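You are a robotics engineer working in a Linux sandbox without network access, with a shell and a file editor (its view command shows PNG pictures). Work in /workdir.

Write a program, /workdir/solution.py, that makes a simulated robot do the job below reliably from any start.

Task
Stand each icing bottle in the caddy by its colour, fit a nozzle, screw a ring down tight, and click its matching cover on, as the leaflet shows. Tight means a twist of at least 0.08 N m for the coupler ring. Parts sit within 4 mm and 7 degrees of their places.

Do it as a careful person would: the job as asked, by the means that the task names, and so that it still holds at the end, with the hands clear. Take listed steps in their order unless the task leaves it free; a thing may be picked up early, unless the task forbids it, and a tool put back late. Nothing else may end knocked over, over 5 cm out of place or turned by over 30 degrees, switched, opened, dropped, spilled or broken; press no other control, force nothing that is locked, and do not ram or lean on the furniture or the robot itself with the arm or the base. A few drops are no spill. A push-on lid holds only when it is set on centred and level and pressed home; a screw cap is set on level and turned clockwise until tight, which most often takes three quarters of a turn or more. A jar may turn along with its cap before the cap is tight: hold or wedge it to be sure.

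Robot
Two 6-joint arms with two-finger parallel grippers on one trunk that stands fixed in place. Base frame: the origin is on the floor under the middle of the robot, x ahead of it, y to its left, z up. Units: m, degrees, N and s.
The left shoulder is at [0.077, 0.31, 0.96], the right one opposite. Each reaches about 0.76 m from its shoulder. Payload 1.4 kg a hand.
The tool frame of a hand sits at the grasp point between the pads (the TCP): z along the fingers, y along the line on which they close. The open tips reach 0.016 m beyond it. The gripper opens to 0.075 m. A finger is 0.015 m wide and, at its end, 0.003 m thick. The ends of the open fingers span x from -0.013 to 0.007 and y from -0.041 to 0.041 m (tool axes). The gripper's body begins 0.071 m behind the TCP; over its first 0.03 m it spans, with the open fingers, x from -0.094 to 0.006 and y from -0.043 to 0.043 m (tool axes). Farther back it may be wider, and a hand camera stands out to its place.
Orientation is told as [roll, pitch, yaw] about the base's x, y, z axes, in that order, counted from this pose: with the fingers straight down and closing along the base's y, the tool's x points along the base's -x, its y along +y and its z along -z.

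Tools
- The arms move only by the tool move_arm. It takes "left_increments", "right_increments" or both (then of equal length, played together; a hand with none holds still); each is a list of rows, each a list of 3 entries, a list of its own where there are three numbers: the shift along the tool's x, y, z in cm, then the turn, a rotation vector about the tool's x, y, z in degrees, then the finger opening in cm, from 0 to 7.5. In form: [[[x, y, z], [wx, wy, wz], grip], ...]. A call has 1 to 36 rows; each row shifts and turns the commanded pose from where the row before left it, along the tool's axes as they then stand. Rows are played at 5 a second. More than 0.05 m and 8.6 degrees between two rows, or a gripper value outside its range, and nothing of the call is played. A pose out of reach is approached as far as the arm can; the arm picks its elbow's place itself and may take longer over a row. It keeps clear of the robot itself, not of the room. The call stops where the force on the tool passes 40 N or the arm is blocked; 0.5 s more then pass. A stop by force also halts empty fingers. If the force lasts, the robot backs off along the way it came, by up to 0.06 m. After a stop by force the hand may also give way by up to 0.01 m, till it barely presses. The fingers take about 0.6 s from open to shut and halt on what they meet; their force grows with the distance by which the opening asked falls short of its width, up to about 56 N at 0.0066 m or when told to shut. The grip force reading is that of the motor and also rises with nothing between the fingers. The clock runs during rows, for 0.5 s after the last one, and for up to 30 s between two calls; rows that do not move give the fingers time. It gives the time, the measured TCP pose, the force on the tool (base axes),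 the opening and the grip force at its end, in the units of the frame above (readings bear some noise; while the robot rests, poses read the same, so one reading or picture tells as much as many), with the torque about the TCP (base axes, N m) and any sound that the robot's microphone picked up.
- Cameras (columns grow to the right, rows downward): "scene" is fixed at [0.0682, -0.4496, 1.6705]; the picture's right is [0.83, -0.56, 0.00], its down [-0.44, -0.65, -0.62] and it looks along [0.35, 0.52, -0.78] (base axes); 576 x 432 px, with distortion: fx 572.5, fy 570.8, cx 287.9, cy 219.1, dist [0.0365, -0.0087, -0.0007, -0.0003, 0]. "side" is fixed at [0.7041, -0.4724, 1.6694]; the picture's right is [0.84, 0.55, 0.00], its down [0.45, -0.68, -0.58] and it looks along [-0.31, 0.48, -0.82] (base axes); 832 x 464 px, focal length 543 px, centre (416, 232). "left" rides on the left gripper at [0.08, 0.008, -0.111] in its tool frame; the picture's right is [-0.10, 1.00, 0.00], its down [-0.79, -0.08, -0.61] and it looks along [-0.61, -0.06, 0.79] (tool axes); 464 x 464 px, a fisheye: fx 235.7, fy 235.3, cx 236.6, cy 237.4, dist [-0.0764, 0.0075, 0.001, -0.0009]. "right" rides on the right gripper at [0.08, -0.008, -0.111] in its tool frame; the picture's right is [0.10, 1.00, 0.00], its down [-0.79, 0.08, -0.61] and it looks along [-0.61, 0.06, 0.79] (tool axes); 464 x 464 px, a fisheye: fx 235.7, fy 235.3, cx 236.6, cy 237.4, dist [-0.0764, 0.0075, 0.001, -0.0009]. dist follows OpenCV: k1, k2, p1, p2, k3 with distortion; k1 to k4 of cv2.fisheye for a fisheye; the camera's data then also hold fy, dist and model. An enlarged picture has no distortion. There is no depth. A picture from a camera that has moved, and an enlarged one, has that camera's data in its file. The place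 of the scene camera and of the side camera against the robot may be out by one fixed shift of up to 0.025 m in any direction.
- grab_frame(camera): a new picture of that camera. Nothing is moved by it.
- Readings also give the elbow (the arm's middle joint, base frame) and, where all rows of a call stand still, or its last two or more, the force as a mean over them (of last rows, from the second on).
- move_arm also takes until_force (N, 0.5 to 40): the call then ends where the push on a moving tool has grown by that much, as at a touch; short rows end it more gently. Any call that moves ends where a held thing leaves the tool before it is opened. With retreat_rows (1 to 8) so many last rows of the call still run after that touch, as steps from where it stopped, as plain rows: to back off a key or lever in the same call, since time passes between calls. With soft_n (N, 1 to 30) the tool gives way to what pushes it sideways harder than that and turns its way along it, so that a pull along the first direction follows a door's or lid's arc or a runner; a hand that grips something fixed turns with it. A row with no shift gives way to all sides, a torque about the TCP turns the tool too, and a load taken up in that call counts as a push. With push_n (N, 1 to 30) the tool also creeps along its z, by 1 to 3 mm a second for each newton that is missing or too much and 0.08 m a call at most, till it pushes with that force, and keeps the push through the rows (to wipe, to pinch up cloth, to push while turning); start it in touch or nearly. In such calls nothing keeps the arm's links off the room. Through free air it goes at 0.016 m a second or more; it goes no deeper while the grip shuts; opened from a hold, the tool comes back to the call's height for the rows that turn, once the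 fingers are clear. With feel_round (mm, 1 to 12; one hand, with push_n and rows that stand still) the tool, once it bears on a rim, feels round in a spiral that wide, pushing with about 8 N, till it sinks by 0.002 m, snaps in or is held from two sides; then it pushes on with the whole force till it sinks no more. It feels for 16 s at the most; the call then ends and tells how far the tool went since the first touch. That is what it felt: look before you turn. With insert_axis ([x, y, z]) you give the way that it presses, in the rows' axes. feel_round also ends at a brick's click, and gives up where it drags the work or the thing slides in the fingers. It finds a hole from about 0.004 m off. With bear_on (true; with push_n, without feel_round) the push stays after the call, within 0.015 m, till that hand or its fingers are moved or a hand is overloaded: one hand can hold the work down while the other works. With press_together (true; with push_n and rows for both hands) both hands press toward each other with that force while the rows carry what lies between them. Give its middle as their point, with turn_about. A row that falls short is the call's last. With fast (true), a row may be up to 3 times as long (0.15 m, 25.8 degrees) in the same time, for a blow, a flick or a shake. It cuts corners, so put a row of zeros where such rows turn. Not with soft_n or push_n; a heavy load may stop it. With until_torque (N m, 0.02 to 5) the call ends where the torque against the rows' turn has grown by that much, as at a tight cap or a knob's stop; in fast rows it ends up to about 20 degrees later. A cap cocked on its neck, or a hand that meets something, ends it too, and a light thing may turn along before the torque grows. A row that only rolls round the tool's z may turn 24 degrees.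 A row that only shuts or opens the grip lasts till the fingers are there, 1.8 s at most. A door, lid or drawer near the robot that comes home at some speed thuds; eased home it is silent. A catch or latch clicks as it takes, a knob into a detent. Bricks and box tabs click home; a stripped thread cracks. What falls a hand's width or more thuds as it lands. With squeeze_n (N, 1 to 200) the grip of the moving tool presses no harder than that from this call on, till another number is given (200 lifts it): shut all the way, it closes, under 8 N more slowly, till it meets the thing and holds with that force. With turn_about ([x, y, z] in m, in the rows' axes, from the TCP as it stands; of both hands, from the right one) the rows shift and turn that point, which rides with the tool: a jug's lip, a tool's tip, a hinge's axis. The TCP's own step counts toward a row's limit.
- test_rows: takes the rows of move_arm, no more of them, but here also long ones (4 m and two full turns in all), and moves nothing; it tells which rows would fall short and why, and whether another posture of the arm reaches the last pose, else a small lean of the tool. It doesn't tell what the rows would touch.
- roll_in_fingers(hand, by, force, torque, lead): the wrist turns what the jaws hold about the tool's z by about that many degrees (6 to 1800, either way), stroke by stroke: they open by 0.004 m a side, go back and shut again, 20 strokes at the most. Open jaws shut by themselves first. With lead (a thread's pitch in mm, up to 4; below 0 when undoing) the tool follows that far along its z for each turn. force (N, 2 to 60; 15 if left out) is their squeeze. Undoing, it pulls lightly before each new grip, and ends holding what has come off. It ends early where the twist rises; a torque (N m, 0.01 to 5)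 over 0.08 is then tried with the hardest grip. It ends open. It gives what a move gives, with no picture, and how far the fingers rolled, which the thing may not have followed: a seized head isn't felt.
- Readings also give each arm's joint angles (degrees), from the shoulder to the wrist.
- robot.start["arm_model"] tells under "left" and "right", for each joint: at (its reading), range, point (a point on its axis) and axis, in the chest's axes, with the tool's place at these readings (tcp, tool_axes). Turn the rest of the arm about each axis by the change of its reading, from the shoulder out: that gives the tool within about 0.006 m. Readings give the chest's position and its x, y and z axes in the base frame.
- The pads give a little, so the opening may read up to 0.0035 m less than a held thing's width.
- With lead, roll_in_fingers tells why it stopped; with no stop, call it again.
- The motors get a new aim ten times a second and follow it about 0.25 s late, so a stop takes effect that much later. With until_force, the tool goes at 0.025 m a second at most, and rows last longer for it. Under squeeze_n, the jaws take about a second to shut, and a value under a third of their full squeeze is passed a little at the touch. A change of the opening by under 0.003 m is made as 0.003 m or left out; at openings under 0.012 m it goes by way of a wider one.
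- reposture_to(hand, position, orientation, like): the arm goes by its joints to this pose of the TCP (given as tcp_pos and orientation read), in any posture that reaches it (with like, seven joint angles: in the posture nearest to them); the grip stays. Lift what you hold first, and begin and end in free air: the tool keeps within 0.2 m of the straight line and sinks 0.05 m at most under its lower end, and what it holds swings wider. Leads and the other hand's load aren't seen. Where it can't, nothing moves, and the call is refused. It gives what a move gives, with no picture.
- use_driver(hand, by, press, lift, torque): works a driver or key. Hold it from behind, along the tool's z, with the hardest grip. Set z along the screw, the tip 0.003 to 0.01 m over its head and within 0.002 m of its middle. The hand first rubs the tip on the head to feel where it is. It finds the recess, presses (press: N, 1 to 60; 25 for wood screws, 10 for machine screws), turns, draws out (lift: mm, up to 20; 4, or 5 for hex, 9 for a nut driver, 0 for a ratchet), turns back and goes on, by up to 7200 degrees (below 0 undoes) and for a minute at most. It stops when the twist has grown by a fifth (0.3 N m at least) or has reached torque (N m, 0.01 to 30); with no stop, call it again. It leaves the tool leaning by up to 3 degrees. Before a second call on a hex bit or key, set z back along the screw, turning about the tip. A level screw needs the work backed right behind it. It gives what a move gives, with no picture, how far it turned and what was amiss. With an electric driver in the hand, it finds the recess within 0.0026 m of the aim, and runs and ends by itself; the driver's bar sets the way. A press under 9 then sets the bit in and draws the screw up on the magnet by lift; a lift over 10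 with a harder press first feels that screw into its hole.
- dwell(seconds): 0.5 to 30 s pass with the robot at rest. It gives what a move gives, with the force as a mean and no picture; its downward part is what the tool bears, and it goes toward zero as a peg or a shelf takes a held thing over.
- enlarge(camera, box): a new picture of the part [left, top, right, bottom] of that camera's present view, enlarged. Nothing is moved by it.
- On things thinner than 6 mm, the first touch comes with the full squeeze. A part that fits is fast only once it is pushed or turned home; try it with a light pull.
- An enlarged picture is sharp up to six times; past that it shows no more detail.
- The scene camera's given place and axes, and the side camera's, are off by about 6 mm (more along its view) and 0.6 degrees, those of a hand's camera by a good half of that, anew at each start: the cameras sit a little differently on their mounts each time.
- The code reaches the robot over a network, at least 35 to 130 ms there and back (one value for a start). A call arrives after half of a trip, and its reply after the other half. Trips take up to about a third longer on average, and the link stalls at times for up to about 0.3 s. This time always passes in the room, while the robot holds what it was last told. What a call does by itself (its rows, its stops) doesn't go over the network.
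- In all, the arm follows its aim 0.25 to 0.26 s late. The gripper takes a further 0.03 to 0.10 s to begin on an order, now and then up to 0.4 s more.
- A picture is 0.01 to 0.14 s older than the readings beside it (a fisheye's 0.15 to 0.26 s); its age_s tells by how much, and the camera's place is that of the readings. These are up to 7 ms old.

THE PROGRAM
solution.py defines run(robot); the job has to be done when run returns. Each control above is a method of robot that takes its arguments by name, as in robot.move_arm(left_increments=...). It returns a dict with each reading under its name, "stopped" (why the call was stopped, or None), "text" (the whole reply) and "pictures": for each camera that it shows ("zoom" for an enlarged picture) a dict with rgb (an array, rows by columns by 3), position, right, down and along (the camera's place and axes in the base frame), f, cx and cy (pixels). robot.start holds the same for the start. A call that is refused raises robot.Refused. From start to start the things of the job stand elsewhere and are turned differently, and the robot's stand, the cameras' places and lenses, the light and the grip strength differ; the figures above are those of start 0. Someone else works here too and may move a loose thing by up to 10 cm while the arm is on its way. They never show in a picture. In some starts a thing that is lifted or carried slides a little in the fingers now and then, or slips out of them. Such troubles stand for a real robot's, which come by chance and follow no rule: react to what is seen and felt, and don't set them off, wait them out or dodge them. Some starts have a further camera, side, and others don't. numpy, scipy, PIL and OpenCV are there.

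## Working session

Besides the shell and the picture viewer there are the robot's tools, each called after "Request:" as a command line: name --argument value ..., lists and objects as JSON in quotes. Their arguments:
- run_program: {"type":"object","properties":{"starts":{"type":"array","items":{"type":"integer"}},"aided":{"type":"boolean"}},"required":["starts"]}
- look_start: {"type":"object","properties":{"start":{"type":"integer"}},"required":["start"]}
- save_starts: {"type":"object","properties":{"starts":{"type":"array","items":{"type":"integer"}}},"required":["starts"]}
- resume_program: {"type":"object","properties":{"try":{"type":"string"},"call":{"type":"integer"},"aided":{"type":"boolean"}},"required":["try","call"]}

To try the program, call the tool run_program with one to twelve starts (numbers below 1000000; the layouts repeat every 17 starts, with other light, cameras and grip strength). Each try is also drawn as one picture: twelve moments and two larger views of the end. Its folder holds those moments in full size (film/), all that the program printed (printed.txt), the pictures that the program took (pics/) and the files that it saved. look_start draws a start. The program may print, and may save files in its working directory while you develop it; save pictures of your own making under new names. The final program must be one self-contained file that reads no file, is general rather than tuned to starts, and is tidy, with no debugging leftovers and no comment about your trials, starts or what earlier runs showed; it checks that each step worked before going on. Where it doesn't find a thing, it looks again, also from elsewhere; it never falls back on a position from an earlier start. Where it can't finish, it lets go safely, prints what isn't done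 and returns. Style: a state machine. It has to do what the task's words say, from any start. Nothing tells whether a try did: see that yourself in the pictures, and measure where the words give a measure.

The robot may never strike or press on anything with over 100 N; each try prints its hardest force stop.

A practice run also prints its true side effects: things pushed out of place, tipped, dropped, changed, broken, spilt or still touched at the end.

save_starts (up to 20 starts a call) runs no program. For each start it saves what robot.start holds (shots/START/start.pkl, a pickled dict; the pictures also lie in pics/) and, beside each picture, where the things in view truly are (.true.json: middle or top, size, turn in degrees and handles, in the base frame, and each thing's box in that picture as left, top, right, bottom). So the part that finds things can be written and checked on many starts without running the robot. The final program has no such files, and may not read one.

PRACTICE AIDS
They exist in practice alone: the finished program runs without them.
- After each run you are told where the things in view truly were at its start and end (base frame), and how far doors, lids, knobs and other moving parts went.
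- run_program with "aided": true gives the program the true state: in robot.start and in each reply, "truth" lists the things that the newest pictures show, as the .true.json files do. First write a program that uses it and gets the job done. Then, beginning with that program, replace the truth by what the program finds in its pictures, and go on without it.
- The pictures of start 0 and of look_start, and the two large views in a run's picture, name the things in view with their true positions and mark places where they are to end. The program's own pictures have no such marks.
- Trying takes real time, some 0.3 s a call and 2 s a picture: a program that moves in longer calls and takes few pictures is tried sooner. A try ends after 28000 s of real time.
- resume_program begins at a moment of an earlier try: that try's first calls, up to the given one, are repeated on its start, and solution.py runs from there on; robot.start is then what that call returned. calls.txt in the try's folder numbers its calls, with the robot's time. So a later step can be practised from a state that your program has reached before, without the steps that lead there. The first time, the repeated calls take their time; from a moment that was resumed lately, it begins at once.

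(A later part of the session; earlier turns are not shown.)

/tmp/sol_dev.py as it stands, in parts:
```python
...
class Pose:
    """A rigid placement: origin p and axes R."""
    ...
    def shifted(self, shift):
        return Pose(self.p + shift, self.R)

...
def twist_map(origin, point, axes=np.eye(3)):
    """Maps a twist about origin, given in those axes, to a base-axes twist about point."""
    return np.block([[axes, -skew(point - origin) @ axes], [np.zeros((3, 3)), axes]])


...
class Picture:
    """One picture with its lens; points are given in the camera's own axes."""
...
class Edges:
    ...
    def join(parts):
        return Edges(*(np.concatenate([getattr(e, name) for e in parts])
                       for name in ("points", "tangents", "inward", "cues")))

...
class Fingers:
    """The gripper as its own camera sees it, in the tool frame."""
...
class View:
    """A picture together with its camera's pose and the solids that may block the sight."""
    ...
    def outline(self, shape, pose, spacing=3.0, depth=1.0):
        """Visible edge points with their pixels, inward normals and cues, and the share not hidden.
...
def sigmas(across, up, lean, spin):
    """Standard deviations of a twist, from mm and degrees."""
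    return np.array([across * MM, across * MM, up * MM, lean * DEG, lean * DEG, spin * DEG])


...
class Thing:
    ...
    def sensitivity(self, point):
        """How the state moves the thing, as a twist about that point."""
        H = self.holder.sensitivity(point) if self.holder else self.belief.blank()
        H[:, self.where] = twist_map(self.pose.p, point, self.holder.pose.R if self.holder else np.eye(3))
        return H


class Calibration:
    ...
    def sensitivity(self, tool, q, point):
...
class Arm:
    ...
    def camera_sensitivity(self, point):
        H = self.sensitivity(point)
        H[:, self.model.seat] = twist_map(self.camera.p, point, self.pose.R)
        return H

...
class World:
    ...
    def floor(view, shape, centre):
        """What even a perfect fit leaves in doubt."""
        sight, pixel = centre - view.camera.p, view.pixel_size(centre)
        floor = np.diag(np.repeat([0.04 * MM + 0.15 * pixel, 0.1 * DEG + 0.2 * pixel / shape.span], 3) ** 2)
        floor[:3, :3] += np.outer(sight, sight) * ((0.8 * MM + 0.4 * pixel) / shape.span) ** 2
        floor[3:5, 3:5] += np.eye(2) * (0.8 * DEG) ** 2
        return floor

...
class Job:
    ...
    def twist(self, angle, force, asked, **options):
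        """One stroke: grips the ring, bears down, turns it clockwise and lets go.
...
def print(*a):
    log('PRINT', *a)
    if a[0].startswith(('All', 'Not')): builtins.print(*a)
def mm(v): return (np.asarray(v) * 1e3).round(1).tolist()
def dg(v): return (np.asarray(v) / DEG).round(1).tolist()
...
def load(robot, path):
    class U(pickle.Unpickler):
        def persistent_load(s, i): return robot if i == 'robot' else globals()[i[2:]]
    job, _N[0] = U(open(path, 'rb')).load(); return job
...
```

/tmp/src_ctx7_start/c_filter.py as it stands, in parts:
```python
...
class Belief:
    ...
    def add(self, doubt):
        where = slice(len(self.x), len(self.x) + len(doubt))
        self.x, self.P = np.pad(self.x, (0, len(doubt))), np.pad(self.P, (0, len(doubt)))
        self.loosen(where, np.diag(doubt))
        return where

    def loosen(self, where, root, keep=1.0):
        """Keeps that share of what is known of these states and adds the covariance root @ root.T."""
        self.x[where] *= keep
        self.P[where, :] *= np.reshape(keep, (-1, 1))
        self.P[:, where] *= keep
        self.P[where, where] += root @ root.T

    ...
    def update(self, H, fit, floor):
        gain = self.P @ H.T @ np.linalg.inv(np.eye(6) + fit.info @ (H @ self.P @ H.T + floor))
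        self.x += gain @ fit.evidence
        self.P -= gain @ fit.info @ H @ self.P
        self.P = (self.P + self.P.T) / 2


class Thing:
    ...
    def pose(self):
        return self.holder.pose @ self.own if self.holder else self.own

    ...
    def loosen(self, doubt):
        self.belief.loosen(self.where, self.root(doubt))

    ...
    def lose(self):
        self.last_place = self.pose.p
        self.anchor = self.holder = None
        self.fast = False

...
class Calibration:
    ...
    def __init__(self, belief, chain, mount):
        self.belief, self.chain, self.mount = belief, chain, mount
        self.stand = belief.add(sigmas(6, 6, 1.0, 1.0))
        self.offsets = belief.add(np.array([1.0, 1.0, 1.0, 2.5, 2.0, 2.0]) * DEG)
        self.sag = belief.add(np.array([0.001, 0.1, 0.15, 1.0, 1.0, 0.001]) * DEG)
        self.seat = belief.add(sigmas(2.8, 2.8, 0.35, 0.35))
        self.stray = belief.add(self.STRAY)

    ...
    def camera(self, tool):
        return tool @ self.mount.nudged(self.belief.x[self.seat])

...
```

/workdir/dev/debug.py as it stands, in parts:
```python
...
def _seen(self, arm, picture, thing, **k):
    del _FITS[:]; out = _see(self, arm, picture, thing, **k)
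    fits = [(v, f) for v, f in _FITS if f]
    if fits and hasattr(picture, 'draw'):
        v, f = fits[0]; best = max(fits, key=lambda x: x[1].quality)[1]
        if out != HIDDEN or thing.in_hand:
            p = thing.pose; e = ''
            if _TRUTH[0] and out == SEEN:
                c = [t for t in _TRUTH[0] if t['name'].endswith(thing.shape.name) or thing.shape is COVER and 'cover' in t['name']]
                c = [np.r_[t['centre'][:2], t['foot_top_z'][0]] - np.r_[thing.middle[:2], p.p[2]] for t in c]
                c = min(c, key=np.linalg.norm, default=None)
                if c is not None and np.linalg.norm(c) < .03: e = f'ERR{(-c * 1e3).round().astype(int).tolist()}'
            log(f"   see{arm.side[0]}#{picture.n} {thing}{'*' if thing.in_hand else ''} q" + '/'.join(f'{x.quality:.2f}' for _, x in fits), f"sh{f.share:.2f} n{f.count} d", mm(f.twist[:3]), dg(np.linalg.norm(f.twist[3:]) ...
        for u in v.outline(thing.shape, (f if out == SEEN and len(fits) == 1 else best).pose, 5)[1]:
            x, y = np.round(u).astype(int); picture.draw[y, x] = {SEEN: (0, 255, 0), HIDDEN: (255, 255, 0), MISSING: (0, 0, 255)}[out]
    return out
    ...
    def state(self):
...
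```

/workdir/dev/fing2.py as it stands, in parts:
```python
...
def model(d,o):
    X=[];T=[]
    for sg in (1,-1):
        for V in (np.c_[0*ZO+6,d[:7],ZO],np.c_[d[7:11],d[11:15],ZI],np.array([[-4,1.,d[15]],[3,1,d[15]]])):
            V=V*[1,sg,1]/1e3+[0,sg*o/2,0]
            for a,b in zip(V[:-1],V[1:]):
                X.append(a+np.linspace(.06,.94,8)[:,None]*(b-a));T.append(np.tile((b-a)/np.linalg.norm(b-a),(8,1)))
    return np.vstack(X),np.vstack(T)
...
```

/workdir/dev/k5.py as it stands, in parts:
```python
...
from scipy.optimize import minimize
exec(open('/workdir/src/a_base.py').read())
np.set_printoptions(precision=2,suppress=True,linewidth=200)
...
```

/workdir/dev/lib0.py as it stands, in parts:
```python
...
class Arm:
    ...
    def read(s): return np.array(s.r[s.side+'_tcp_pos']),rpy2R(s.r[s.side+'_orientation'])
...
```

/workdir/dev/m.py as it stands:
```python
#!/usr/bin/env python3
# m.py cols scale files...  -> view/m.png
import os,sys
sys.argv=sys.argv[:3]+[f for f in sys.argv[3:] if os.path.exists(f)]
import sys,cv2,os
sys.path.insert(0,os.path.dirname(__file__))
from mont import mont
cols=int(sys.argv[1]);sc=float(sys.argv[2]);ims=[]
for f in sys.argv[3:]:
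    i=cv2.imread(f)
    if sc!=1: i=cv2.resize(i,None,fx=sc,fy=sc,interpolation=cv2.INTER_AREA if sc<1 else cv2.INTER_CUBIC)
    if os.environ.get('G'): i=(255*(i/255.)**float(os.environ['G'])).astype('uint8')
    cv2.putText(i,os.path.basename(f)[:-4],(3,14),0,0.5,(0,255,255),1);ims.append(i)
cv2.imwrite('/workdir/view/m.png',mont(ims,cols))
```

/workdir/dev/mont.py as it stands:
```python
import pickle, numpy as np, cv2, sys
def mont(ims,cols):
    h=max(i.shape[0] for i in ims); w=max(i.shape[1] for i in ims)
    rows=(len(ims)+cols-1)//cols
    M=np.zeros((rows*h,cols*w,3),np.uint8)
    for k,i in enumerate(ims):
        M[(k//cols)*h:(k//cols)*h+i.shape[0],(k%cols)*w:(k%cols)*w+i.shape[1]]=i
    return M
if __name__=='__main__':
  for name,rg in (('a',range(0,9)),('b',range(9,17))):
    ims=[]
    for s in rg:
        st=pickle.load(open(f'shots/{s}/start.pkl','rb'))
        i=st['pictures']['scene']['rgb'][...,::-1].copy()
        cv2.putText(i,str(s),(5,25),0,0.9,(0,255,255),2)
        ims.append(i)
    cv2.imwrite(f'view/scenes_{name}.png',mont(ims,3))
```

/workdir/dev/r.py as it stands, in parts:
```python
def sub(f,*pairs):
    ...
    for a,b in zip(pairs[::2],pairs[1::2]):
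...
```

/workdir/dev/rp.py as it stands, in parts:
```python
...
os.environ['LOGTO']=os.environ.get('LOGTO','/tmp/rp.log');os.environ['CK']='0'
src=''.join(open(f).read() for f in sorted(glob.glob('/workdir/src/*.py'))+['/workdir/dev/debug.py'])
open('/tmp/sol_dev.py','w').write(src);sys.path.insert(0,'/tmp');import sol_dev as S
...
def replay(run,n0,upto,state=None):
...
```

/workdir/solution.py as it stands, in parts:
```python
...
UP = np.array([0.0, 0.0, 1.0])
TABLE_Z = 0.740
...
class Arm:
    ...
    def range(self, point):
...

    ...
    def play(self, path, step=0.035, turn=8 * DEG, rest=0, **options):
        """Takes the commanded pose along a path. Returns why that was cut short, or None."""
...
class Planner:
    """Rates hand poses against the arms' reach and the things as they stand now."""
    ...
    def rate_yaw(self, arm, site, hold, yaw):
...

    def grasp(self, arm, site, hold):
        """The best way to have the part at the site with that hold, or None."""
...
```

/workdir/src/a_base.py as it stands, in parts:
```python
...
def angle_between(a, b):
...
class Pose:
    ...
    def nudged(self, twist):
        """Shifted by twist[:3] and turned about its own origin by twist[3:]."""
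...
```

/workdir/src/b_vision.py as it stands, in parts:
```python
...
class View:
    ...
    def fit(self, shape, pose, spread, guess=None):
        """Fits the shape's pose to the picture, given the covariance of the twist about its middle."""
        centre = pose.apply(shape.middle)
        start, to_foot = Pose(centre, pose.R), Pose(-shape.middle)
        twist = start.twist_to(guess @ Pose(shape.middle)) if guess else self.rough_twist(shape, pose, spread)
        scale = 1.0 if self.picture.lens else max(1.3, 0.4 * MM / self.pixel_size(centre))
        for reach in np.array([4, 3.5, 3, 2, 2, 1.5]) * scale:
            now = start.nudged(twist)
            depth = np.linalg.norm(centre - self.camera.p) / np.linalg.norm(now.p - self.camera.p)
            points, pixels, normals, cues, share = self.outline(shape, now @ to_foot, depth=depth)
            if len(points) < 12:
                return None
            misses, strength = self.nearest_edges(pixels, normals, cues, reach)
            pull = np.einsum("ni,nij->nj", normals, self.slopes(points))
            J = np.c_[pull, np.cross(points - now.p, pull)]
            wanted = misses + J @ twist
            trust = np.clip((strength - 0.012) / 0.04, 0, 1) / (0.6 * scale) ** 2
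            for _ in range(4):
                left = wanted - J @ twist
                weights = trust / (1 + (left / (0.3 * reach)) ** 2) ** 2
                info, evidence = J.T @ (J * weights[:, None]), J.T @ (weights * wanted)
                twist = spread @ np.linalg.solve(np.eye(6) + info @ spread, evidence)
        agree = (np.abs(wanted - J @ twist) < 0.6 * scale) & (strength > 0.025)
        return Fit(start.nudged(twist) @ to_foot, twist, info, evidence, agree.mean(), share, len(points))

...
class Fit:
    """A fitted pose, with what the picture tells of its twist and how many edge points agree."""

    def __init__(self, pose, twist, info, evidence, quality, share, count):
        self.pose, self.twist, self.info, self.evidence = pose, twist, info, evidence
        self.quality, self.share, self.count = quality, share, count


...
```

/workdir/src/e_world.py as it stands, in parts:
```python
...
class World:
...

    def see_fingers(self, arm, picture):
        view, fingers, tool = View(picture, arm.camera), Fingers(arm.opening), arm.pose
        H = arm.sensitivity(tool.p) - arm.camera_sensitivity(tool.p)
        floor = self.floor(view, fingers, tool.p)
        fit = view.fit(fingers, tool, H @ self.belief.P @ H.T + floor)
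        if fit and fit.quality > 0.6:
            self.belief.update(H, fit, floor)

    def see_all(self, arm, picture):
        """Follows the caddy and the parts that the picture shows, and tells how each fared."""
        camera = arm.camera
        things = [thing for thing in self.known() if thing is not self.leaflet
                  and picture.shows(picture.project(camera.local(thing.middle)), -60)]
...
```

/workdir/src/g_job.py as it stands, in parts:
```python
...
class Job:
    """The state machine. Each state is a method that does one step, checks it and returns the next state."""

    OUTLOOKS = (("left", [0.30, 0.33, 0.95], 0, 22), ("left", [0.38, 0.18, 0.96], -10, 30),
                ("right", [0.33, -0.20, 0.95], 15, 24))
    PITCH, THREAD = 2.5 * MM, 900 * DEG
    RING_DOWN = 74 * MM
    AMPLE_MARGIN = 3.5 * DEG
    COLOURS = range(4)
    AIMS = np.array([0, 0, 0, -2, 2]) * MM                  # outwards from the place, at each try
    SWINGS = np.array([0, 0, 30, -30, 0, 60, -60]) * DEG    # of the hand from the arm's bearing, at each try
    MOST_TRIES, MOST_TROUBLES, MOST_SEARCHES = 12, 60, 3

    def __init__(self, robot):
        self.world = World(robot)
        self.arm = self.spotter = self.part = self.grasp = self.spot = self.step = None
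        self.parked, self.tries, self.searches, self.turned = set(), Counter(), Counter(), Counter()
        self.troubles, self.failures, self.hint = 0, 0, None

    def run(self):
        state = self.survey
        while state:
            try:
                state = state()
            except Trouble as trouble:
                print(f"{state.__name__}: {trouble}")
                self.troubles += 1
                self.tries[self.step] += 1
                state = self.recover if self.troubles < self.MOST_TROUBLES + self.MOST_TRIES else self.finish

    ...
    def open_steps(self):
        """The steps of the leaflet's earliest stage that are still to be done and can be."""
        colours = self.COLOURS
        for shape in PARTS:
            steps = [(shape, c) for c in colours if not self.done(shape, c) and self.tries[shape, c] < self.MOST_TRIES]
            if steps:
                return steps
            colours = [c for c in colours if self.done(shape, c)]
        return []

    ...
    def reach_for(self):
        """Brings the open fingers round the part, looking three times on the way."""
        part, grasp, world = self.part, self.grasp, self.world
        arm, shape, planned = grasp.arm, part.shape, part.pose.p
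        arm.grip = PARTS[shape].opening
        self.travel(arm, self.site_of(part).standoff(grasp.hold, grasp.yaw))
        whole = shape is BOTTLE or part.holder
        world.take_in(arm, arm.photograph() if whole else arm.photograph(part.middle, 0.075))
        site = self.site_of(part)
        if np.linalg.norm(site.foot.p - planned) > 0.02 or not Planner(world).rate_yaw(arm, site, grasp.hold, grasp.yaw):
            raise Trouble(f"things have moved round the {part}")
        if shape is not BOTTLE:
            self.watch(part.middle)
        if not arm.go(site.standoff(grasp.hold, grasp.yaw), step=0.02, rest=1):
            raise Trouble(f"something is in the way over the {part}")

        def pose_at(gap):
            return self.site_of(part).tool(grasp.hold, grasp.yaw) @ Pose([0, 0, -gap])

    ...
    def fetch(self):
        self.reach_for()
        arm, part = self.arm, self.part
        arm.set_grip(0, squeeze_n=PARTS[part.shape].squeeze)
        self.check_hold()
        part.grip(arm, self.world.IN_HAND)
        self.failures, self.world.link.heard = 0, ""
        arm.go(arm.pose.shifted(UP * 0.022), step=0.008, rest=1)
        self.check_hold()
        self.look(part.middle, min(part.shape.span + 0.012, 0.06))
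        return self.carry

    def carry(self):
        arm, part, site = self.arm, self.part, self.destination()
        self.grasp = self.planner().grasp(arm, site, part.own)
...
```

```bash
cd /workdir; grep -E "bottle\*|^== fetch" runs/027_start131/log.txt | cut -c1-150 | head -50; grep -E "bottle\* " runs/027_start131/log.txt | grep -oE "seel#[0-9]+" | head -20 | tr '\n' ' '
```

```text
== fetch real41 ('bottle', 'pink') pink bottle ('left', 'tilt', 16.0, 'yaw', 18.5, 2.39) 
   seel#37 pink bottle* q0.41/0.16/0.17 sh0.86 n209 d [0.8, 2.1, -1.2] 2.7 own [12.9, 0.0, 59.3] lean 0.1  MISSING
   seel#40 pink bottle* q0.39/0.38/0.40 sh0.83 n101 d [2.2, 1.0, -1.5] 2.8 own [12.7, 0.0, 59.1] lean 0.1  MISSING
   seel#44 pink bottle* q0.47/0.51/0.41 sh0.75 n135 d [0.8, 1.1, -0.1] 3.5 own [12.4, 0.0, 59.6] lean 0.1  HIDDEN
   seer#45 pink bottle* q0.94 sh0.70 n137 d [1.1, 1.3, 1.4] 1.0 own [12.1, 0.4, 58.5] lean 0.6 ERR[-4, 6, 1] 
   seel#50 pink bottle* q0.51/0.44/0.44 sh0.74 n148 d [1.4, 1.2, -1.3] 2.5 own [12.1, 0.4, 58.2] lean 0.1  HIDDEN
   seer#51 pink bottle* q0.94 sh0.70 n134 d [0.9, 1.6, -0.7] 0.2 own [12.0, 0.5, 58.1] lean 0.2 ERR[-4, 5, 2] 
== fetch real126 ('bottle', 'yellow') yellow bottle ('left', 'tilt', 16.0, 'yaw', -5.4, 2.39) 
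   seel#89 yellow bottle* q0.41/0.17/0.34 sh0.87 n210 d [0.5, 1.5, -0.5] 2.7 own [13.5, 0.0, 58.9] lean 0.3  MISSING
   seel#92 yellow bottle* q0.50/0.52/0.32 sh0.85 n105 d [1.8, 0.3, -1.6] 3.1 own [13.3, 0.0, 58.7] lean 0.2  HIDDEN
   seel#96 yellow bottle* q0.47/0.35/0.46 sh0.78 n144 d [1.6, 1.1, -1.0] 2.7 own [13.4, 0.0, 58.5] lean 0.4  HIDDEN
   seer#97 yellow bottle* q0.95 sh0.70 n137 d [1.4, 2.4, 0.2] 0.1 own [13.2, 0.1, 57.7] lean 0.9 ERR[-5, 5, 2] 
   seel#102 yellow bottle* q0.46/0.44/0.34 sh0.77 n152 d [1.3, 0.9, -1.2] 2.8 own [13.2, 0.1, 57.7] lean 0.3  HIDDEN
   seer#103 yellow bottle* q0.93 sh0.70 n136 d [1.6, 2.6, -1.1] 0.4 own [13.1, 0.2, 57.8] lean 0.4 ERR[-5, 5, 2] 
== fetch real206 ('bottle', 'green') green bottle ('right', 'tilt', 16.0, 'yaw', 63.7, 2.39) 
   seer#140 green bottle* q0.91 sh0.81 n201 d [0.2, 0.8, -0.4] 0.4 own [13.4, 0.0, 60.3] lean 0.6 ERR[-4, 6, 1] 
   seer#143 green bottle* q0.82/0.81/0.84 sh0.79 n98 d [1.3, 1.3, -1.7] 0.1 own [13.9, 0.0, 59.6] lean 0.7 ERR[-3, 10, 3] 
   seer#147 green bottle* q0.85/0.85/0.87 sh0.73 n128 d [1.2, 1.4, -1.6] 0.3 own [14.1, -0.0, 59.4] lean 0.7 ERR[-4, 9, 1] 
   seel#148 green bottle* q0.83/0.85 sh0.55 n102 d [0.3, -0.3, 0.5] 0.3 own [14.1, 0.0, 59.3] lean 0.7 ERR[-3, 8, 1] 
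   seer#153 green bottle* q0.96 sh0.72 n142 d [1.1, 1.2, -1.4] 0.2 own [14.1, 0.0, 59.4] lean 0.4 ERR[-3, 8, 1] 
   seel#154 green bottle* q0.74/0.85 sh0.49 n92 d [0.5, -0.4, -0.4] 0.5 own [14.1, 0.1, 59.3] lean 0.5 ERR[-3, 8, 1] 
== fetch real285 ('bottle', 'blue') blue bottle ('left', 'tilt', 16.0, 'yaw', 7.3, 2.39) 
   seel#191 blue bottle* q0.40/0.20/0.21 sh0.87 n208 d [0.8, 2.0, -0.9] 2.3 own [12.8, 0.0, 60.0] lean 0.1  MISSING
   seel#194 blue bottle* q0.50/0.45/0.67 sh0.86 n105 d [4.3, -1.3, -4.2] 2.3 own [12.8, 0.0, 60.0] lean 0.2  HIDDEN
   seel#198 blue bottle* q0.41/0.32/0.49 sh0.77 n147 d [0.6, 0.6, 0.2] 3.6 own [12.8, 0.0, 60.0] lean 0.9  MISSING
   seer#199 blue bottle* q0.83/0.81 sh0.75 n140 d [3.8, 3.7, -1.5] 0.2 own [12.1, -0.0, 59.6] lean 1.2 ERR[-5, 6, 3] 
   seel#204 blue bottle* q0.42/0.42/0.58 sh0.86 n105 d [2.7, -0.7, -4.4] 2.5 own [12.2, -0.0, 59.6] lean 0.4  MISSING
   seel#208 blue bottle* q0.46/0.45/0.54 sh0.77 n142 d [0.4, 0.3, -1.7] 4.1 own [12.2, -0.0, 59.6] lean 0.2  HIDDEN
   seer#209 blue bottle* q0.89 sh0.76 n141 d [5.7, 6.7, -3.9] 0.6 own [12.5, -0.3, 59.5] lean 0.7 ERR[-4, 6, 2] 
   seel#214 blue bottle* q0.80/0.46/0.44 sh0.78 n152 d [3.0, 1.4, -2.4] 1.0 own [12.0, 2.4, 61.8] lean 0.8 ERR[-3, 7, 0] 
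   seer#215 blue bottle* q0.85/0.85 sh0.76 n142 d [2.5, 3.4, -1.8] 0.9 own [12.2, 2.2, 61.5] lean 0.6 ERR[-3, 8, 1] 
   seel#218 blue bottle* q0.92 sh0.76 n157 d [1.3, -0.8, -1.4] 0.3 own [12.2, 2.3, 61.6] lean 0.7 ERR[-3, 8, 1] 
   seer#219 blue bottle* q0.85/0.84 sh0.76 n142 d [2.4, 2.9, -2.1] 0.7 own [12.2, 2.2, 61.6] lean 0.8 ERR[-3, 8, 1] 
== fetch real406 ('nozzle', 'pink') nozzle ('left', 'tilt', 31.0, 'yaw', -45.8, 2.2) 
== fetch real444 ('nozzle', 'yellow') nozzle ('left', 'tilt', 31.0, 'yaw', -48.6, 2.11) 
== fetch real542 ('nozzle', 'green') nozzle ('right', 'tilt', 16.0, 'yaw', 25.4, 2.39) 
== fetch real636 ('nozzle', 'blue') nozzle ('left', 'tilt', 16.0, 'yaw', -53.4, 2.39) 
== fetch real734 ('nozzle', 'pink') nozzle ('left', 'tilt', 16.0, 'yaw', -58.0, 2.39) 
== fetch real816 ('ring', 'pink') ring ('right', 'tilt', 31.0, 'yaw', 16.3, 2.2) 
== fetch real1270 ('ring', 'yellow') ring ('right', 'tilt', 24.0, 'yaw', 18.8, 2.29) 
== fetch real1720 ('ring', 'green') ring ('right', 'tilt', 16.0, 'yaw', 22.0, 2.39) 
== fetch real2253 ('ring', 'blue') ring ('left', 'tilt', 16.0, 'yaw', -61.0, 2.39) 
== fetch real2738 ('cover', 'pink') pink cover ('right', 'tilt', 31.0, 'yaw', 11.6, 2.2) 
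== fetch real2848 ('cover', 'yellow') yellow cover ('left', 'tilt', 31.0, 'yaw', -63.6, 2.2) 
== fetch real2964 ('cover', 'green') green cover ('right', 'tilt', 16.0, 'yaw', 9.8, 2.39) 
== fetch real3064 ('cover', 'blue') blue cover ('right', 'tilt', 16.0, 'yaw', 13.8, 2.39) 
seel#37 seel#40 seel#44 seel#50 seel#89 seel#92 seel#96 seel#102 seel#148 seel#154 seel#191 seel#194 seel#198 seel#204 seel#208 seel#214 seel#218 
```

```bash
cd /workdir/dev; cat > /tmp/t2.py <<'E'
import sys;sys.path.insert(0,'/workdir/dev')
from rp import *
MM,DEG=S.MM,S.DEG
run=glob.glob('/workdir/runs/027_start131')[0]
for f in sorted(glob.glob(run+'/ck/*'))[:16]:
    job=S.load(object(),f);w=job.world
    print(os.path.basename(f),*[(S.mm(w.belief.x[a.model.seat][:3]),S.dg(w.belief.x[a.model.seat][3:]),S.mm(np.sqrt(np.diag(w.belief.P))[a.model.seat][:3])) for a in w.arms])
ims=[]
for n0,st,up in ((15,'choose',30),(169,'choose',180),(235,'choose',245)):
  for n,job,a,p in replay('027_start131',n0,up,st):
    if not p.lens: continue
    w=job.world
    view,fingers,tool=S.View(p,a.camera),S.Fingers(a.opening),a.pose
    H=a.sensitivity(tool.p)-a.camera_sensitivity(tool.p);floor=w.floor(view,fingers,tool.p)
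    for sp in (H@w.belief.P@H.T+floor,np.diag(S.sigmas(3,3,.4,.4)**2)):
        fit=view.fit(fingers,tool,sp)
        print(n,a.side,round(a.opening,4),round(fit.quality,2),S.mm(tool.R.T@fit.twist[:3]),S.dg(tool.R.T@fit.twist[3:]))
    for u in view.outline(fingers,tool,5)[1]:
        x,y=np.round(u).astype(int);p.draw[y,x]=(0,255,0)
    cv2.imwrite(f'/tmp/f{n}.png',cv2.resize(p.draw[::-1,::-1][100:330,80:380],None,fx=2.5,fy=2.5));ims.append(f'/tmp/f{n}.png')
os.system('python3 m.py 3 1 '+' '.join(ims[:3]))
E
python3 /tmp/t2.py
```

```text
0011_choose.ck ([-3.4, 5.4, -1.0], [-0.2, -0.3, -0.1], [0.9, 0.8, 1.1]) ([-0.6, 1.0, 3.3], [-0.2, 0.1, -0.1], [1.1, 0.8, 1.4])
0011_search.ck ([-3.4, 5.4, -1.0], [-0.2, -0.3, -0.1], [0.9, 0.8, 1.1]) ([-0.6, 1.0, 3.3], [-0.2, 0.1, -0.1], [1.1, 0.8, 1.4])
0015_choose.ck ([-3.4, 5.4, -1.0], [-0.2, -0.3, -0.1], [0.9, 0.8, 1.1]) ([-0.9, 0.8, 3.7], [-0.2, 0.1, -0.1], [0.9, 0.7, 1.1])
0041_lower.ck ([-4.0, 5.2, -0.5], [-0.3, -0.2, -0.0], [0.8, 0.8, 1.1]) ([-0.9, 0.8, 3.7], [-0.3, 0.1, -0.1], [0.9, 0.7, 1.1])
0067_choose.ck ([-4.1, 5.2, -0.4], [-0.2, -0.1, -0.1], [0.8, 0.8, 1.1]) ([-0.7, 0.8, 3.7], [-0.3, 0.0, -0.0], [0.9, 0.7, 1.1])
0093_lower.ck ([-4.2, 5.1, -0.4], [-0.2, -0.1, -0.1], [0.8, 0.7, 1.1]) ([-0.7, 0.8, 3.7], [-0.3, 0.0, -0.0], [0.9, 0.7, 1.1])
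0118_choose.ck ([-4.4, 5.1, -0.2], [-0.2, -0.1, -0.1], [0.8, 0.7, 1.0]) ([-0.7, 0.9, 3.8], [-0.2, -0.0, -0.1], [0.9, 0.7, 1.1])
0144_lower.ck ([-4.4, 5.1, -0.1], [-0.2, -0.1, -0.1], [0.8, 0.7, 1.0]) ([-1.4, 0.5, 3.8], [-0.4, 0.2, -0.1], [0.7, 0.5, 0.9])
0169_choose.ck ([-4.5, 4.9, 0.7], [-0.3, -0.3, -0.1], [0.7, 0.7, 1.0]) ([-1.2, 0.5, 3.9], [-0.4, 0.2, -0.1], [0.7, 0.5, 0.9])
0195_lower.ck ([-4.6, 4.7, 0.7], [-0.4, -0.2, -0.1], [0.7, 0.7, 1.0]) ([-1.2, 0.5, 3.9], [-0.4, 0.2, -0.1], [0.7, 0.5, 0.9])
0199_recover.ck ([-5.0, 4.8, 1.0], [-0.3, -0.2, -0.1], [0.6, 0.7, 0.9]) ([-1.3, 0.4, 4.0], [-0.5, 0.1, -0.0], [0.7, 0.5, 0.9])
0205_lower.ck ([-5.0, 4.8, 1.0], [-0.3, -0.2, -0.1], [0.6, 0.7, 0.9]) ([-1.3, 0.4, 4.0], [-0.5, 0.1, -0.0], [0.7, 0.5, 0.9])
0235_choose.ck ([-5.6, 3.5, 1.9], [-0.2, -0.1, -0.7], [0.6, 0.6, 0.9]) ([-1.3, 0.4, 4.0], [-0.5, 0.1, -0.0], [0.7, 0.5, 0.9])
0244_recover.ck ([-5.9, 3.4, 2.3], [-0.2, -0.1, -0.7], [0.6, 0.6, 0.9]) ([-1.2, 0.3, 4.0], [-0.6, 0.1, -0.0], [0.6, 0.5, 0.8])
0246_choose.ck ([-5.9, 3.4, 2.3], [-0.2, -0.1, -0.7], [0.6, 0.6, 0.9]) ([-1.2, 0.3, 4.0], [-0.6, 0.1, -0.0], [0.6, 0.5, 0.8])
0246_search.ck ([-5.9, 3.4, 2.3], [-0.2, -0.1, -0.7], [0.6, 0.6, 0.9]) ([-1.2, 0.3, 4.0], [-0.6, 0.1, -0.0], [0.6, 0.5, 0.8])
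19 left 0.0531 0.48 [-1.6, -0.1, 2.5] [0.7, 0.0, -0.4]
19 left 0.0531 0.95 [4.3, 3.5, -8.1] [0.0, 0.1, 0.3]
173 left 0.0531 0.49 [-1.3, 0.1, 1.8] [1.8, -1.6, -0.6]
173 left 0.0531 0.99 [3.2, 3.2, -6.8] [-0.0, -0.0, 0.2]
```

```bash
cd /workdir/dev; cat > /tmp/t3.py <<'E'
import sys;sys.path.insert(0,'/workdir/dev')
from rp import *
MM,DEG=S.MM,S.DEG
A=[]
for run in sorted(glob.glob('/workdir/runs/02[5-7]_*')):
    c=sorted(glob.glob(run+'/ck/*'))
    j0=S.load(object(),c[0]);j1=S.load(object(),c[-1])
    for a,b in zip(j0.world.arms,j1.world.arms):
        R=a.model.mount.R
        x0,x1=R.T@j0.world.belief.x[a.model.seat][:3],R.T@j1.world.belief.x[b.model.seat][:3]
        A.append(x1)
        print(os.path.basename(run),a.side[0],S.mm(x0),S.mm(x1),S.dg(j1.world.belief.x[b.model.seat][3:]),'<<<' if np.linalg.norm(x0-x1)>.003 else '')
print(np.std(A,0),np.mean(A,0))
E
python3 /tmp/t3.py
```

```text
025_start108 l [4.4, -0.1, -2.3] [4.5, 0.6, -2.7] [-0.1, 0.5, -0.2] 
025_start108 r [2.6, -2.1, -0.4] [2.4, -1.6, -1.4] [-0.2, 0.3, -0.4] 
025_start112 l [0.8, -1.3, 0.1] [0.5, -0.7, 0.3] [-0.1, 0.4, -0.5] 
025_start112 r [-0.1, -2.8, 0.3] [0.1, -2.7, -0.0] [0.2, 0.1, 0.1] 
025_start115 l [0.3, 0.4, 4.1] [0.1, 0.8, 4.4] [-0.2, 0.2, -0.1] 
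025_start115 r [1.8, -1.2, -0.9] [1.6, -0.8, -2.1] [-0.2, 0.4, -0.0] 
025_start117 l [0.5, -0.8, -3.0] [0.0, -0.5, -3.5] [0.2, 0.1, -0.4] 
025_start117 r [-0.3, -1.6, 1.7] [-0.2, -1.5, 2.0] [-0.1, 0.1, 0.2] 
026_start117 l [0.3, -0.9, -2.7] [0.3, -0.2, -2.5] [0.1, 0.3, -0.2] 
026_start117 r [-0.4, -1.6, 1.8] [-0.6, -1.7, 2.5] [-0.0, 0.0, -0.1] 
026_start118 l [2.8, -0.4, -0.4] [2.9, -0.0, -1.6] [0.1, 0.0, -0.4] 
026_start118 r [0.5, -0.8, -1.7] [0.4, -0.4, -3.0] [-0.1, 0.2, -0.0] 
026_start119 l [-5.2, -1.9, 3.3] [-5.6, -1.6, 3.3] [-0.0, 0.2, -0.1] 
026_start119 r [2.0, 0.6, 0.3] [1.1, 0.9, -0.4] [-0.5, 0.1, -0.1] 
026_start120 l [-1.0, -2.5, 0.7] [-0.8, -2.2, 0.6] [0.0, 0.1, 0.1] 
026_start120 r [-0.4, -4.1, 5.6] [-0.5, -4.2, 6.8] [0.0, 0.1, 0.0] 
026_start121 l [0.3, 2.7, -1.7] [0.3, 3.0, -2.4] [0.2, 0.1, -0.5] 
026_start121 r [-0.1, -0.8, -2.9] [0.2, -0.7, -4.7] [0.2, 0.1, 0.1] 
026_start122 l [-0.8, -0.5, -1.3] [-0.7, -0.7, -0.9] [0.3, 0.0, -0.0] 
026_start122 r [-3.4, -0.3, 1.9] [-3.7, -0.2, 3.7] [0.2, 0.1, -0.1] 
026_start123 l [-0.6, -5.1, 0.5] [-0.9, -4.9, 0.3] [-0.2, 0.2, -0.0] 
026_start123 r [-0.3, 1.8, 0.2] [-0.6, 2.4, 0.8] [-0.1, 0.2, 0.1] 
026_start124 l [-2.2, 0.8, 3.2] [-2.1, 2.1, 3.5] [0.2, 0.7, -0.3] 
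026_start124 r [-0.4, 4.1, 5.2] [-0.7, 4.3, 6.1] [-0.1, -0.1, 0.0] 
027_start120 l [-1.0, -2.5, 0.8] [-0.9, -2.1, -0.2] [-0.0, 0.1, 0.0] 
027_start120 r [-0.4, -4.1, 5.6] [-0.2, -4.3, 7.3] [0.2, 0.0, 0.0] 
027_start123 l [-0.5, -5.1, 0.4] [-1.2, -5.1, 0.8] [-0.3, 0.1, -0.0] 
027_start123 r [-0.3, 1.9, 0.2] [-0.3, 2.4, 0.1] [-0.1, 0.2, 0.2] 
027_start125 l [-1.5, 0.2, -0.9] [-1.8, 0.0, -0.9] [-0.2, -0.1, -0.3] 
027_start125 r [-2.7, -2.8, -1.0] [-2.7, -2.9, -1.9] [0.2, -0.0, -0.1] 
027_start126 l [-1.4, -0.5, 2.0] [-1.5, -0.8, 1.4] [0.3, -0.0, -0.7] 
027_start126 r [0.5, -2.2, 4.6] [-0.2, -2.1, 6.8] [-0.2, 0.1, -0.2] 
027_start127 l [1.0, -2.5, -1.4] [0.4, -2.0, -2.5] [-0.3, 0.2, -0.3] 
027_start127 r [0.8, -4.7, 2.7] [0.9, -4.5, 4.6] [0.1, 0.2, -0.1] 
027_start128 l [-0.5, -1.3, 2.4] [-0.5, -0.8, 2.4] [-0.1, 0.3, 0.0] 
027_start128 r [-3.7, -3.1, 0.1] [-4.3, -2.9, -1.0] [-0.1, 0.2, 0.0] 
027_start129 l [2.4, 0.3, 4.3] [2.5, 0.8, 5.4] [-0.2, 0.3, -0.2] 
027_start129 r [-1.3, -4.0, 0.8] [-1.3, -2.8, 0.5] [0.1, 0.7, 0.2] 
027_start130 l [1.0, 2.2, 2.9] [1.2, 2.6, 3.6] [0.5, 0.2, -0.7] 
027_start130 r [-0.9, -3.0, -3.6] [-2.1, -3.5, -4.2] [-0.5, -0.0, -0.3] 
027_start131 l [5.7, 2.8, 1.0] [2.0, 2.2, 9.0] [-0.2, -0.3, -1.0] <<<
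027_start131 r [0.9, -1.5, 3.0] [0.3, -2.2, 4.0] [-0.5, -0.2, -0.1] 
027_start132 l [-0.6, 0.9, 6.1] [-1.5, 0.8, 6.7] [-0.5, -0.2, -0.3] 
027_start132 r [1.9, 3.3, 0.3] [1.6, 3.6, -0.3] [-0.2, 0.4, 0.0] 
027_start133 l [3.8, -0.1, 2.5] [3.2, 0.6, 3.3] [-0.3, 0.3, -0.6] 
027_start133 r [1.5, -0.4, 3.9] [1.1, -0.7, 5.5] [-0.0, -0.2, -0.4] 
027_start137 l [-0.4, -0.8, -6.9] [-0.4, 0.3, -10.0] [-0.0, 0.5, -0.1] <<<
027_start137 r [-0.4, -3.2, -4.4] [-1.0, -2.8, -6.3] [-0.3, 0.3, 0.1] 
[0.0018 0.0022 0.0038] [-0.0002 -0.0008  0.0009]
```

```bash
cd /workdir/dev; cat > /tmp/t4.py <<'E'
import sys;sys.path.insert(0,'/workdir/dev')
from rp import *
MM,DEG=S.MM,S.DEG
for run in sorted(glob.glob('/workdir/runs/02[5-7]_*')):
    c=sorted(glob.glob(run+'/ck/*'))
    j1=S.load(object(),c[-1]);w=j1.world
    fs=sorted((x for x in os.listdir(run+'/pics') if x.endswith('.json') and 'true' not in x and not x.startswith('000')),key=lambda x:int(x.split('_')[0]))[:3]
    for f in fs:
        d=json.load(open(run+'/pics/'+f));d['rgb']=cv2.imread(run+'/pics/'+f[:-4]+'png')[...,::-1].copy();p=S.Picture(d)
        a=w.left if 'left' in f else w.right;m=a.model.mount
        view,fingers,tool=S.View(p,m),S.Fingers(.075),S.Pose()
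        H=-S.twist_map(m.p,tool.p)
        P=np.diag(S.sigmas(2.3,2.3,.35,.35)**2);P[:3,:3]+=np.outer(m.axis,m.axis)*.004**2
        floor=w.floor(view,fingers,tool.p);sp=H@P@H.T+floor
        old=view.fit(fingers,tool,H@np.diag(S.sigmas(2.8,2.8,.35,.35)**2)@H.T+floor)
        tr=[view.fit(fingers,tool.shifted(k*m.axis*.0046),sp) for k in (0,-1,1,-2,2)]
        b=max(tr,key=lambda f:f.quality);fit=view.fit(fingers,tool,sp,b.pose)
        x=P@H.T@np.linalg.inv(np.eye(6)+fit.info@sp)@fit.evidence
        x1=w.belief.x[a.model.seat][:3]
        print(os.path.basename(run),a.side[0],'old %.2f'%old.quality,*['%.2f'%t.quality for t in tr],'new %.2f'%fit.quality,S.mm(m.R.T@x[:3]),S.mm(m.R.T@(x[:3]-x1)))
E
python3 /tmp/t4.py | awk '$4<0.85 || $11<0.85 || NR%6==0'
```

```text
025_start112 r old 0.99 0.98 0.98 0.98 0.99 0.67 new 0.98 [-0.2, -2.8, 0.3] [-0.3, -0.1, 0.3]
025_start117 r old 0.98 0.98 0.98 0.98 0.98 0.64 new 0.98 [-0.4, -1.6, 1.9] [-0.1, -0.1, -0.2]
026_start118 r old 0.98 0.98 0.98 0.98 0.53 0.98 new 0.98 [0.5, -0.9, -2.4] [0.2, -0.4, 0.5]
026_start120 r old 0.99 0.99 0.99 0.60 0.99 0.56 new 0.99 [-0.4, -4.0, 7.2] [0.1, 0.2, 0.4]
026_start122 r old 0.96 0.96 0.96 0.61 0.96 0.62 new 0.96 [-3.3, -0.3, 2.4] [0.4, -0.1, -1.3]
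026_start124 r old 0.99 0.67 0.99 0.57 0.99 0.45 new 0.99 [-0.5, 3.9, 6.5] [0.2, -0.4, 0.4]
027_start123 r old 0.93 0.94 0.93 0.94 0.93 0.63 new 0.93 [-0.3, 1.8, 0.3] [0.0, -0.6, 0.2]
027_start126 r old 0.98 0.98 0.98 0.64 0.98 0.65 new 0.98 [0.5, -2.2, 5.8] [0.7, -0.0, -1.0]
027_start128 r old 0.93 0.93 0.93 0.93 0.93 0.93 new 0.93 [-3.6, -3.0, -0.1] [0.7, -0.1, 0.9]
027_start130 r old 0.96 0.96 0.97 0.97 0.49 0.97 new 0.96 [-0.8, -3.0, -4.8] [1.3, 0.5, -0.6]
027_start131 l old 0.57 0.60 0.95 0.63 0.95 0.60 new 0.95 [2.6, 1.7, 9.1] [0.5, -0.5, 0.1]
027_start131 l old 0.76 0.75 0.99 0.66 0.99 0.61 new 0.99 [2.5, 1.6, 9.2] [0.5, -0.6, 0.2]
027_start132 r old 0.93 0.93 0.93 0.93 0.93 0.93 new 0.93 [1.7, 2.5, 0.8] [0.1, -1.1, 1.1]
027_start137 r old 1.00 1.00 1.00 1.00 0.51 1.00 new 1.00 [-0.4, -3.0, -5.7] [0.6, -0.2, 0.6]
```

```bash
cd /workdir; cp -r src /tmp/src_ctx8_start; cat > /tmp/e.py <<'E'
import sys;sys.path.insert(0,'dev');from r import *
sub('src/c_filter.py','''        self.seat = belief.add(sigmas(2.8, 2.8, 0.35, 0.35))
''','''        self.seat = belief.add(sigmas(2.4, 2.4, 0.35, 0.35))
        belief.loosen(self.seat, np.r_[4 * MM * mount.axis, 0, 0, 0][:, None])
''')
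sub('src/e_world.py','''    def see_fingers(self, arm, picture):
        view, fingers, tool = View(picture, arm.camera), Fingers(arm.opening), arm.pose
        H = arm.sensitivity(tool.p) - arm.camera_sensitivity(tool.p)
        floor = self.floor(view, fingers, tool.p)
        fit = view.fit(fingers, tool, H @ self.belief.P @ H.T + floor)
        if fit and fit.quality > 0.6:
            self.belief.update(H, fit, floor)
''','''    def see_fingers(self, arm, picture):
        """Learns from the hand's own fingers how its camera sits, trying several depths along its view."""
        view, fingers, tool = View(picture, arm.camera), Fingers(arm.opening), arm.pose
        H = arm.sensitivity(tool.p) - arm.camera_sensitivity(tool.p)
        floor = self.floor(view, fingers, tool.p)
        spread = H @ self.belief.P @ H.T + floor
        trials = [view.fit(fingers, tool.shifted(depth * MM * view.camera.axis), spread) for depth in (0, -5, 5, -10, 10)]
        best = max(filter(None, trials), key=lambda fit: fit.quality, default=None)
        fit = best and view.fit(fingers, tool, spread, best.pose)
        if fit and fit.quality > 0.8:
            self.belief.update(H, fit, floor)
''')
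sub('src/g_job.py','''    COLOURS = range(4)
''','')
sub('src/g_job.py','''        colours = self.COLOURS
''','''        colours = range(4)
''')
sub('src/g_job.py','''                    return self.carry
            part.lose()
''','''                    return self.carry
                arm.play([arm.read.shifted((TABLE_Z - part.pose.p[2]) * UP)], step=0.005, until_force=8)
            part.lose()
''')
E
python3 /tmp/e.py; cat dev/r.py; cat > dev/lint.py <<'E'
import ast,re,sys,collections
src=open('/workdir/solution.py').read();t=ast.parse(src)
names=collections.Counter(re.findall(r'[A-Za-z_]\w*',src))
for n in ast.walk(t):
    if isinstance(n,(ast.FunctionDef,ast.ClassDef)) and names[n.name]<2: print('unused def',n.name,n.lineno)
    if isinstance(n,ast.Name) and isinstance(n.ctx,ast.Store) and names[n.id]<2: print('unused name',n.id,n.lineno)
    if isinstance(n,ast.Attribute) and isinstance(n.ctx,ast.Store):
        if not any(isinstance(m,ast.Attribute) and m.attr==n.attr and isinstance(m.ctx,ast.Load) for m in ast.walk(t)): print('unused attr',n.attr,n.lineno)
    if isinstance(n,ast.FunctionDef):
        st={m.id for m in ast.walk(n) if isinstance(m,ast.Name) and isinstance(m.ctx,ast.Store)}|{a.arg for a in n.args.args}
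        ld={m.id for m in ast.walk(n) if isinstance(m,ast.Name) and isinstance(m.ctx,ast.Load)}
        u=st-ld-{'_','self'}
        if u: print('unused local',n.name,u,n.lineno)
for i,l in enumerate(src.splitlines(),1):
    if len(l)>120: print('long',i,len(l))
E
python3 dev/build.py; python3 dev/lint.py; head -30 solution.py
```

```text
def sub(f,*pairs):
    p='/workdir/src/'+f if not f.startswith(('dev','/','src')) else f;s=open(p).read()
    for a,b in zip(pairs[::2],pairs[1::2]):
        assert s.count(a)==1,(s.count(a),a[:70]);s=s.replace(a,b)
    open(p,'w').write(s)
def cut(f,start,end,new):
    p='/workdir/src/'+f if not f.startswith(('dev','/','src')) else f;s=open(p).read();assert s.count(start)==1,(s.count(start),start)
    a=s.index(start);b=s.index(end,a+1) if end else len(s);open(p,'w').write(s[:a]+new+s[b:])
2067 lines
unused def __matmul__ 82
unused local edges {'eye'} 407
unused local edges {'eye'} 434
unused local edges {'eye'} 462
unused def __str__ 780
unused attr count 649
long 1189 122
long 1782 121
from collections import Counter, defaultdict

import cv2
import numpy as np
from scipy.spatial.transform import Rotation

MM = 1e-3
DEG = np.pi / 180
UP = np.array([0.0, 0.0, 1.0])
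TABLE_Z = 0.740
TRAY_Z = 0.744
WORK_AREA = np.array([[0.08, -0.62], [0.84, 0.68]])
FINGERS_DOWN = np.diag([-1.0, 1.0, -1.0])
PINCH = np.array([-1, 0, 12]) * MM      # where the pads meet a part, in the tool frame


# ---------------------------------------------------------------- geometry

def rot(vector):
    return cv2.Rodrigues(np.asarray(vector, float))[0]


def rotvec(matrix):
    return Rotation.from_matrix(matrix).as_rotvec()


def unit(v):
    v = np.asarray(v, float)
    return v / (np.linalg.norm(v, axis=-1, keepdims=True) + 1e-12)
```

```bash
cd /workdir; cat > /tmp/e.py <<'E'
import sys;sys.path.insert(0,'dev');from r import *
sub('src/a_base.py','''from collections import Counter, defaultdict
''','''"""Fits four icing bottles: each into its caddy hole, then a nozzle, a tight ring and its own cover.

The hand cameras find every thing by fitting its outline to the picture. One Kalman filter keeps the things'
poses together with the arms' errors, a planner picks arm and grasp for each move, and the state machine in
Job does the leaflet's steps in order, checking each by sight, grip width, force, torque or sound.
"""
from collections import Counter, defaultdict
''')
sub('src/b_vision.py','''agree.mean(), share, len(points))''','''agree.mean(), share)''',
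'''    """A fitted pose, with what the picture tells of its twist and how many edge points agree."""

    def __init__(self, pose, twist, info, evidence, quality, share, count):
        self.pose, self.twist, self.info, self.evidence = pose, twist, info, evidence
        self.quality, self.share, self.count = quality, share, count
''','''    """A fitted pose and what the picture tells of its twist.

    share is how much of the outline is in sight, and quality how much of that the picture bears out.
    """

    def __init__(self, pose, info, evidence, quality, share):
        self.pose, self.info, self.evidence, self.quality, self.share = pose, info, evidence, quality, share
''','return Fit(start.nudged(twist) @ to_foot, twist, info','return Fit(start.nudged(twist) @ to_foot, info')
sub('src/e_world.py','''        trials = [view.fit(fingers, tool.shifted(depth * MM * view.camera.axis), spread) for depth in (0, -5, 5, -10, 10)]
''','''        shifts = np.outer([0, -5, 5, -10, 10], view.camera.axis) * MM
        trials = [view.fit(fingers, tool.shifted(shift), spread) for shift in shifts]
''')
sub('src/g_job.py','''        if np.linalg.norm(site.foot.p - planned) > 0.02 or not Planner(world).rate_yaw(arm, site, grasp.hold, grasp.yaw):
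''','''        moved = np.linalg.norm(site.foot.p - planned) > 0.02
        if moved or not Planner(world).rate_yaw(arm, site, grasp.hold, grasp.yaw):
''','''        self.arm = self.spotter = self.part = self.grasp = self.spot = self.step = None
''','''        self.arm = self.world.left
        self.spotter = self.part = self.grasp = self.spot = self.step = None
''','''            except Trouble as trouble:
                print(f"{state.__name__}: {trouble}")
''','''            except (Trouble, ValueError, cv2.error) as trouble:
                print(f"{state.__name__}: {trouble}")
''')
sub('dev/debug.py','''f"sh{f.share:.2f} n{f.count} d", mm(f.twist[:3]), dg(np.linalg.norm(f.twist[3:])),''','''f"sh{f.share:.2f} n0 d", mm(f.pose.p - p0.p), dg(angle_between(f.pose.axis, p0.axis)),''','del _FITS[:]; out =','del _FITS[:]; p0 = thing.pose; out =')
E
python3 /tmp/e.py; grep -n "\.twist\b" src/*.py dev/debug.py | head; python3 dev/build.py; python3 dev/lint.py; grep -nE "#" solution.py | grep -v "# ---" | cut -c1-170; grep -nE "open\(|pickle|import " solution.py
```

```text
src/g_job.py:478:            turned, stopped, asked[force] = self.twist(angle, force, asked.get(force, force), **options)
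2078 lines
unused def __matmul__ 88
unused local edges {'eye'} 413
unused local edges {'eye'} 440
unused local edges {'eye'} 468
unused def __str__ 788
20:PINCH = np.array([-1, 0, 12]) * MM      # where the pads meet a part, in the tool frame
139:    MOTOR_GIVE = 1 / np.array([240, 240, 240, 21, 15, 15])          # radians for each N m; the readings show it
140:    LINK_GIVE = 1 / np.array([820, 820, 1150, 190, 190, 190])       # the same past the motors, where they do not
276:ANY, LIGHT, DARK, TINT = range(4)     # what marks an edge; LIGHT and DARK tell of its inner side
1560:    AIMS = np.array([0, 0, 0, -2, 2]) * MM                  # outwards from the place, at each try
1561:    SWINGS = np.array([0, 0, 30, -30, 0, 60, -60]) * DEG    # of the hand from the arm's bearing, at each try
1992:            # The stop makes the flexed hand's reading the command, so the arm springs outwards with the bottle.
7:from collections import Counter, defaultdict
9:import cv2
10:import numpy as np
11:from scipy.spatial.transform import Rotation
```

```bash
cd /workdir; cp solution.py /tmp/final_v1.py
```

```text
(no output)
```

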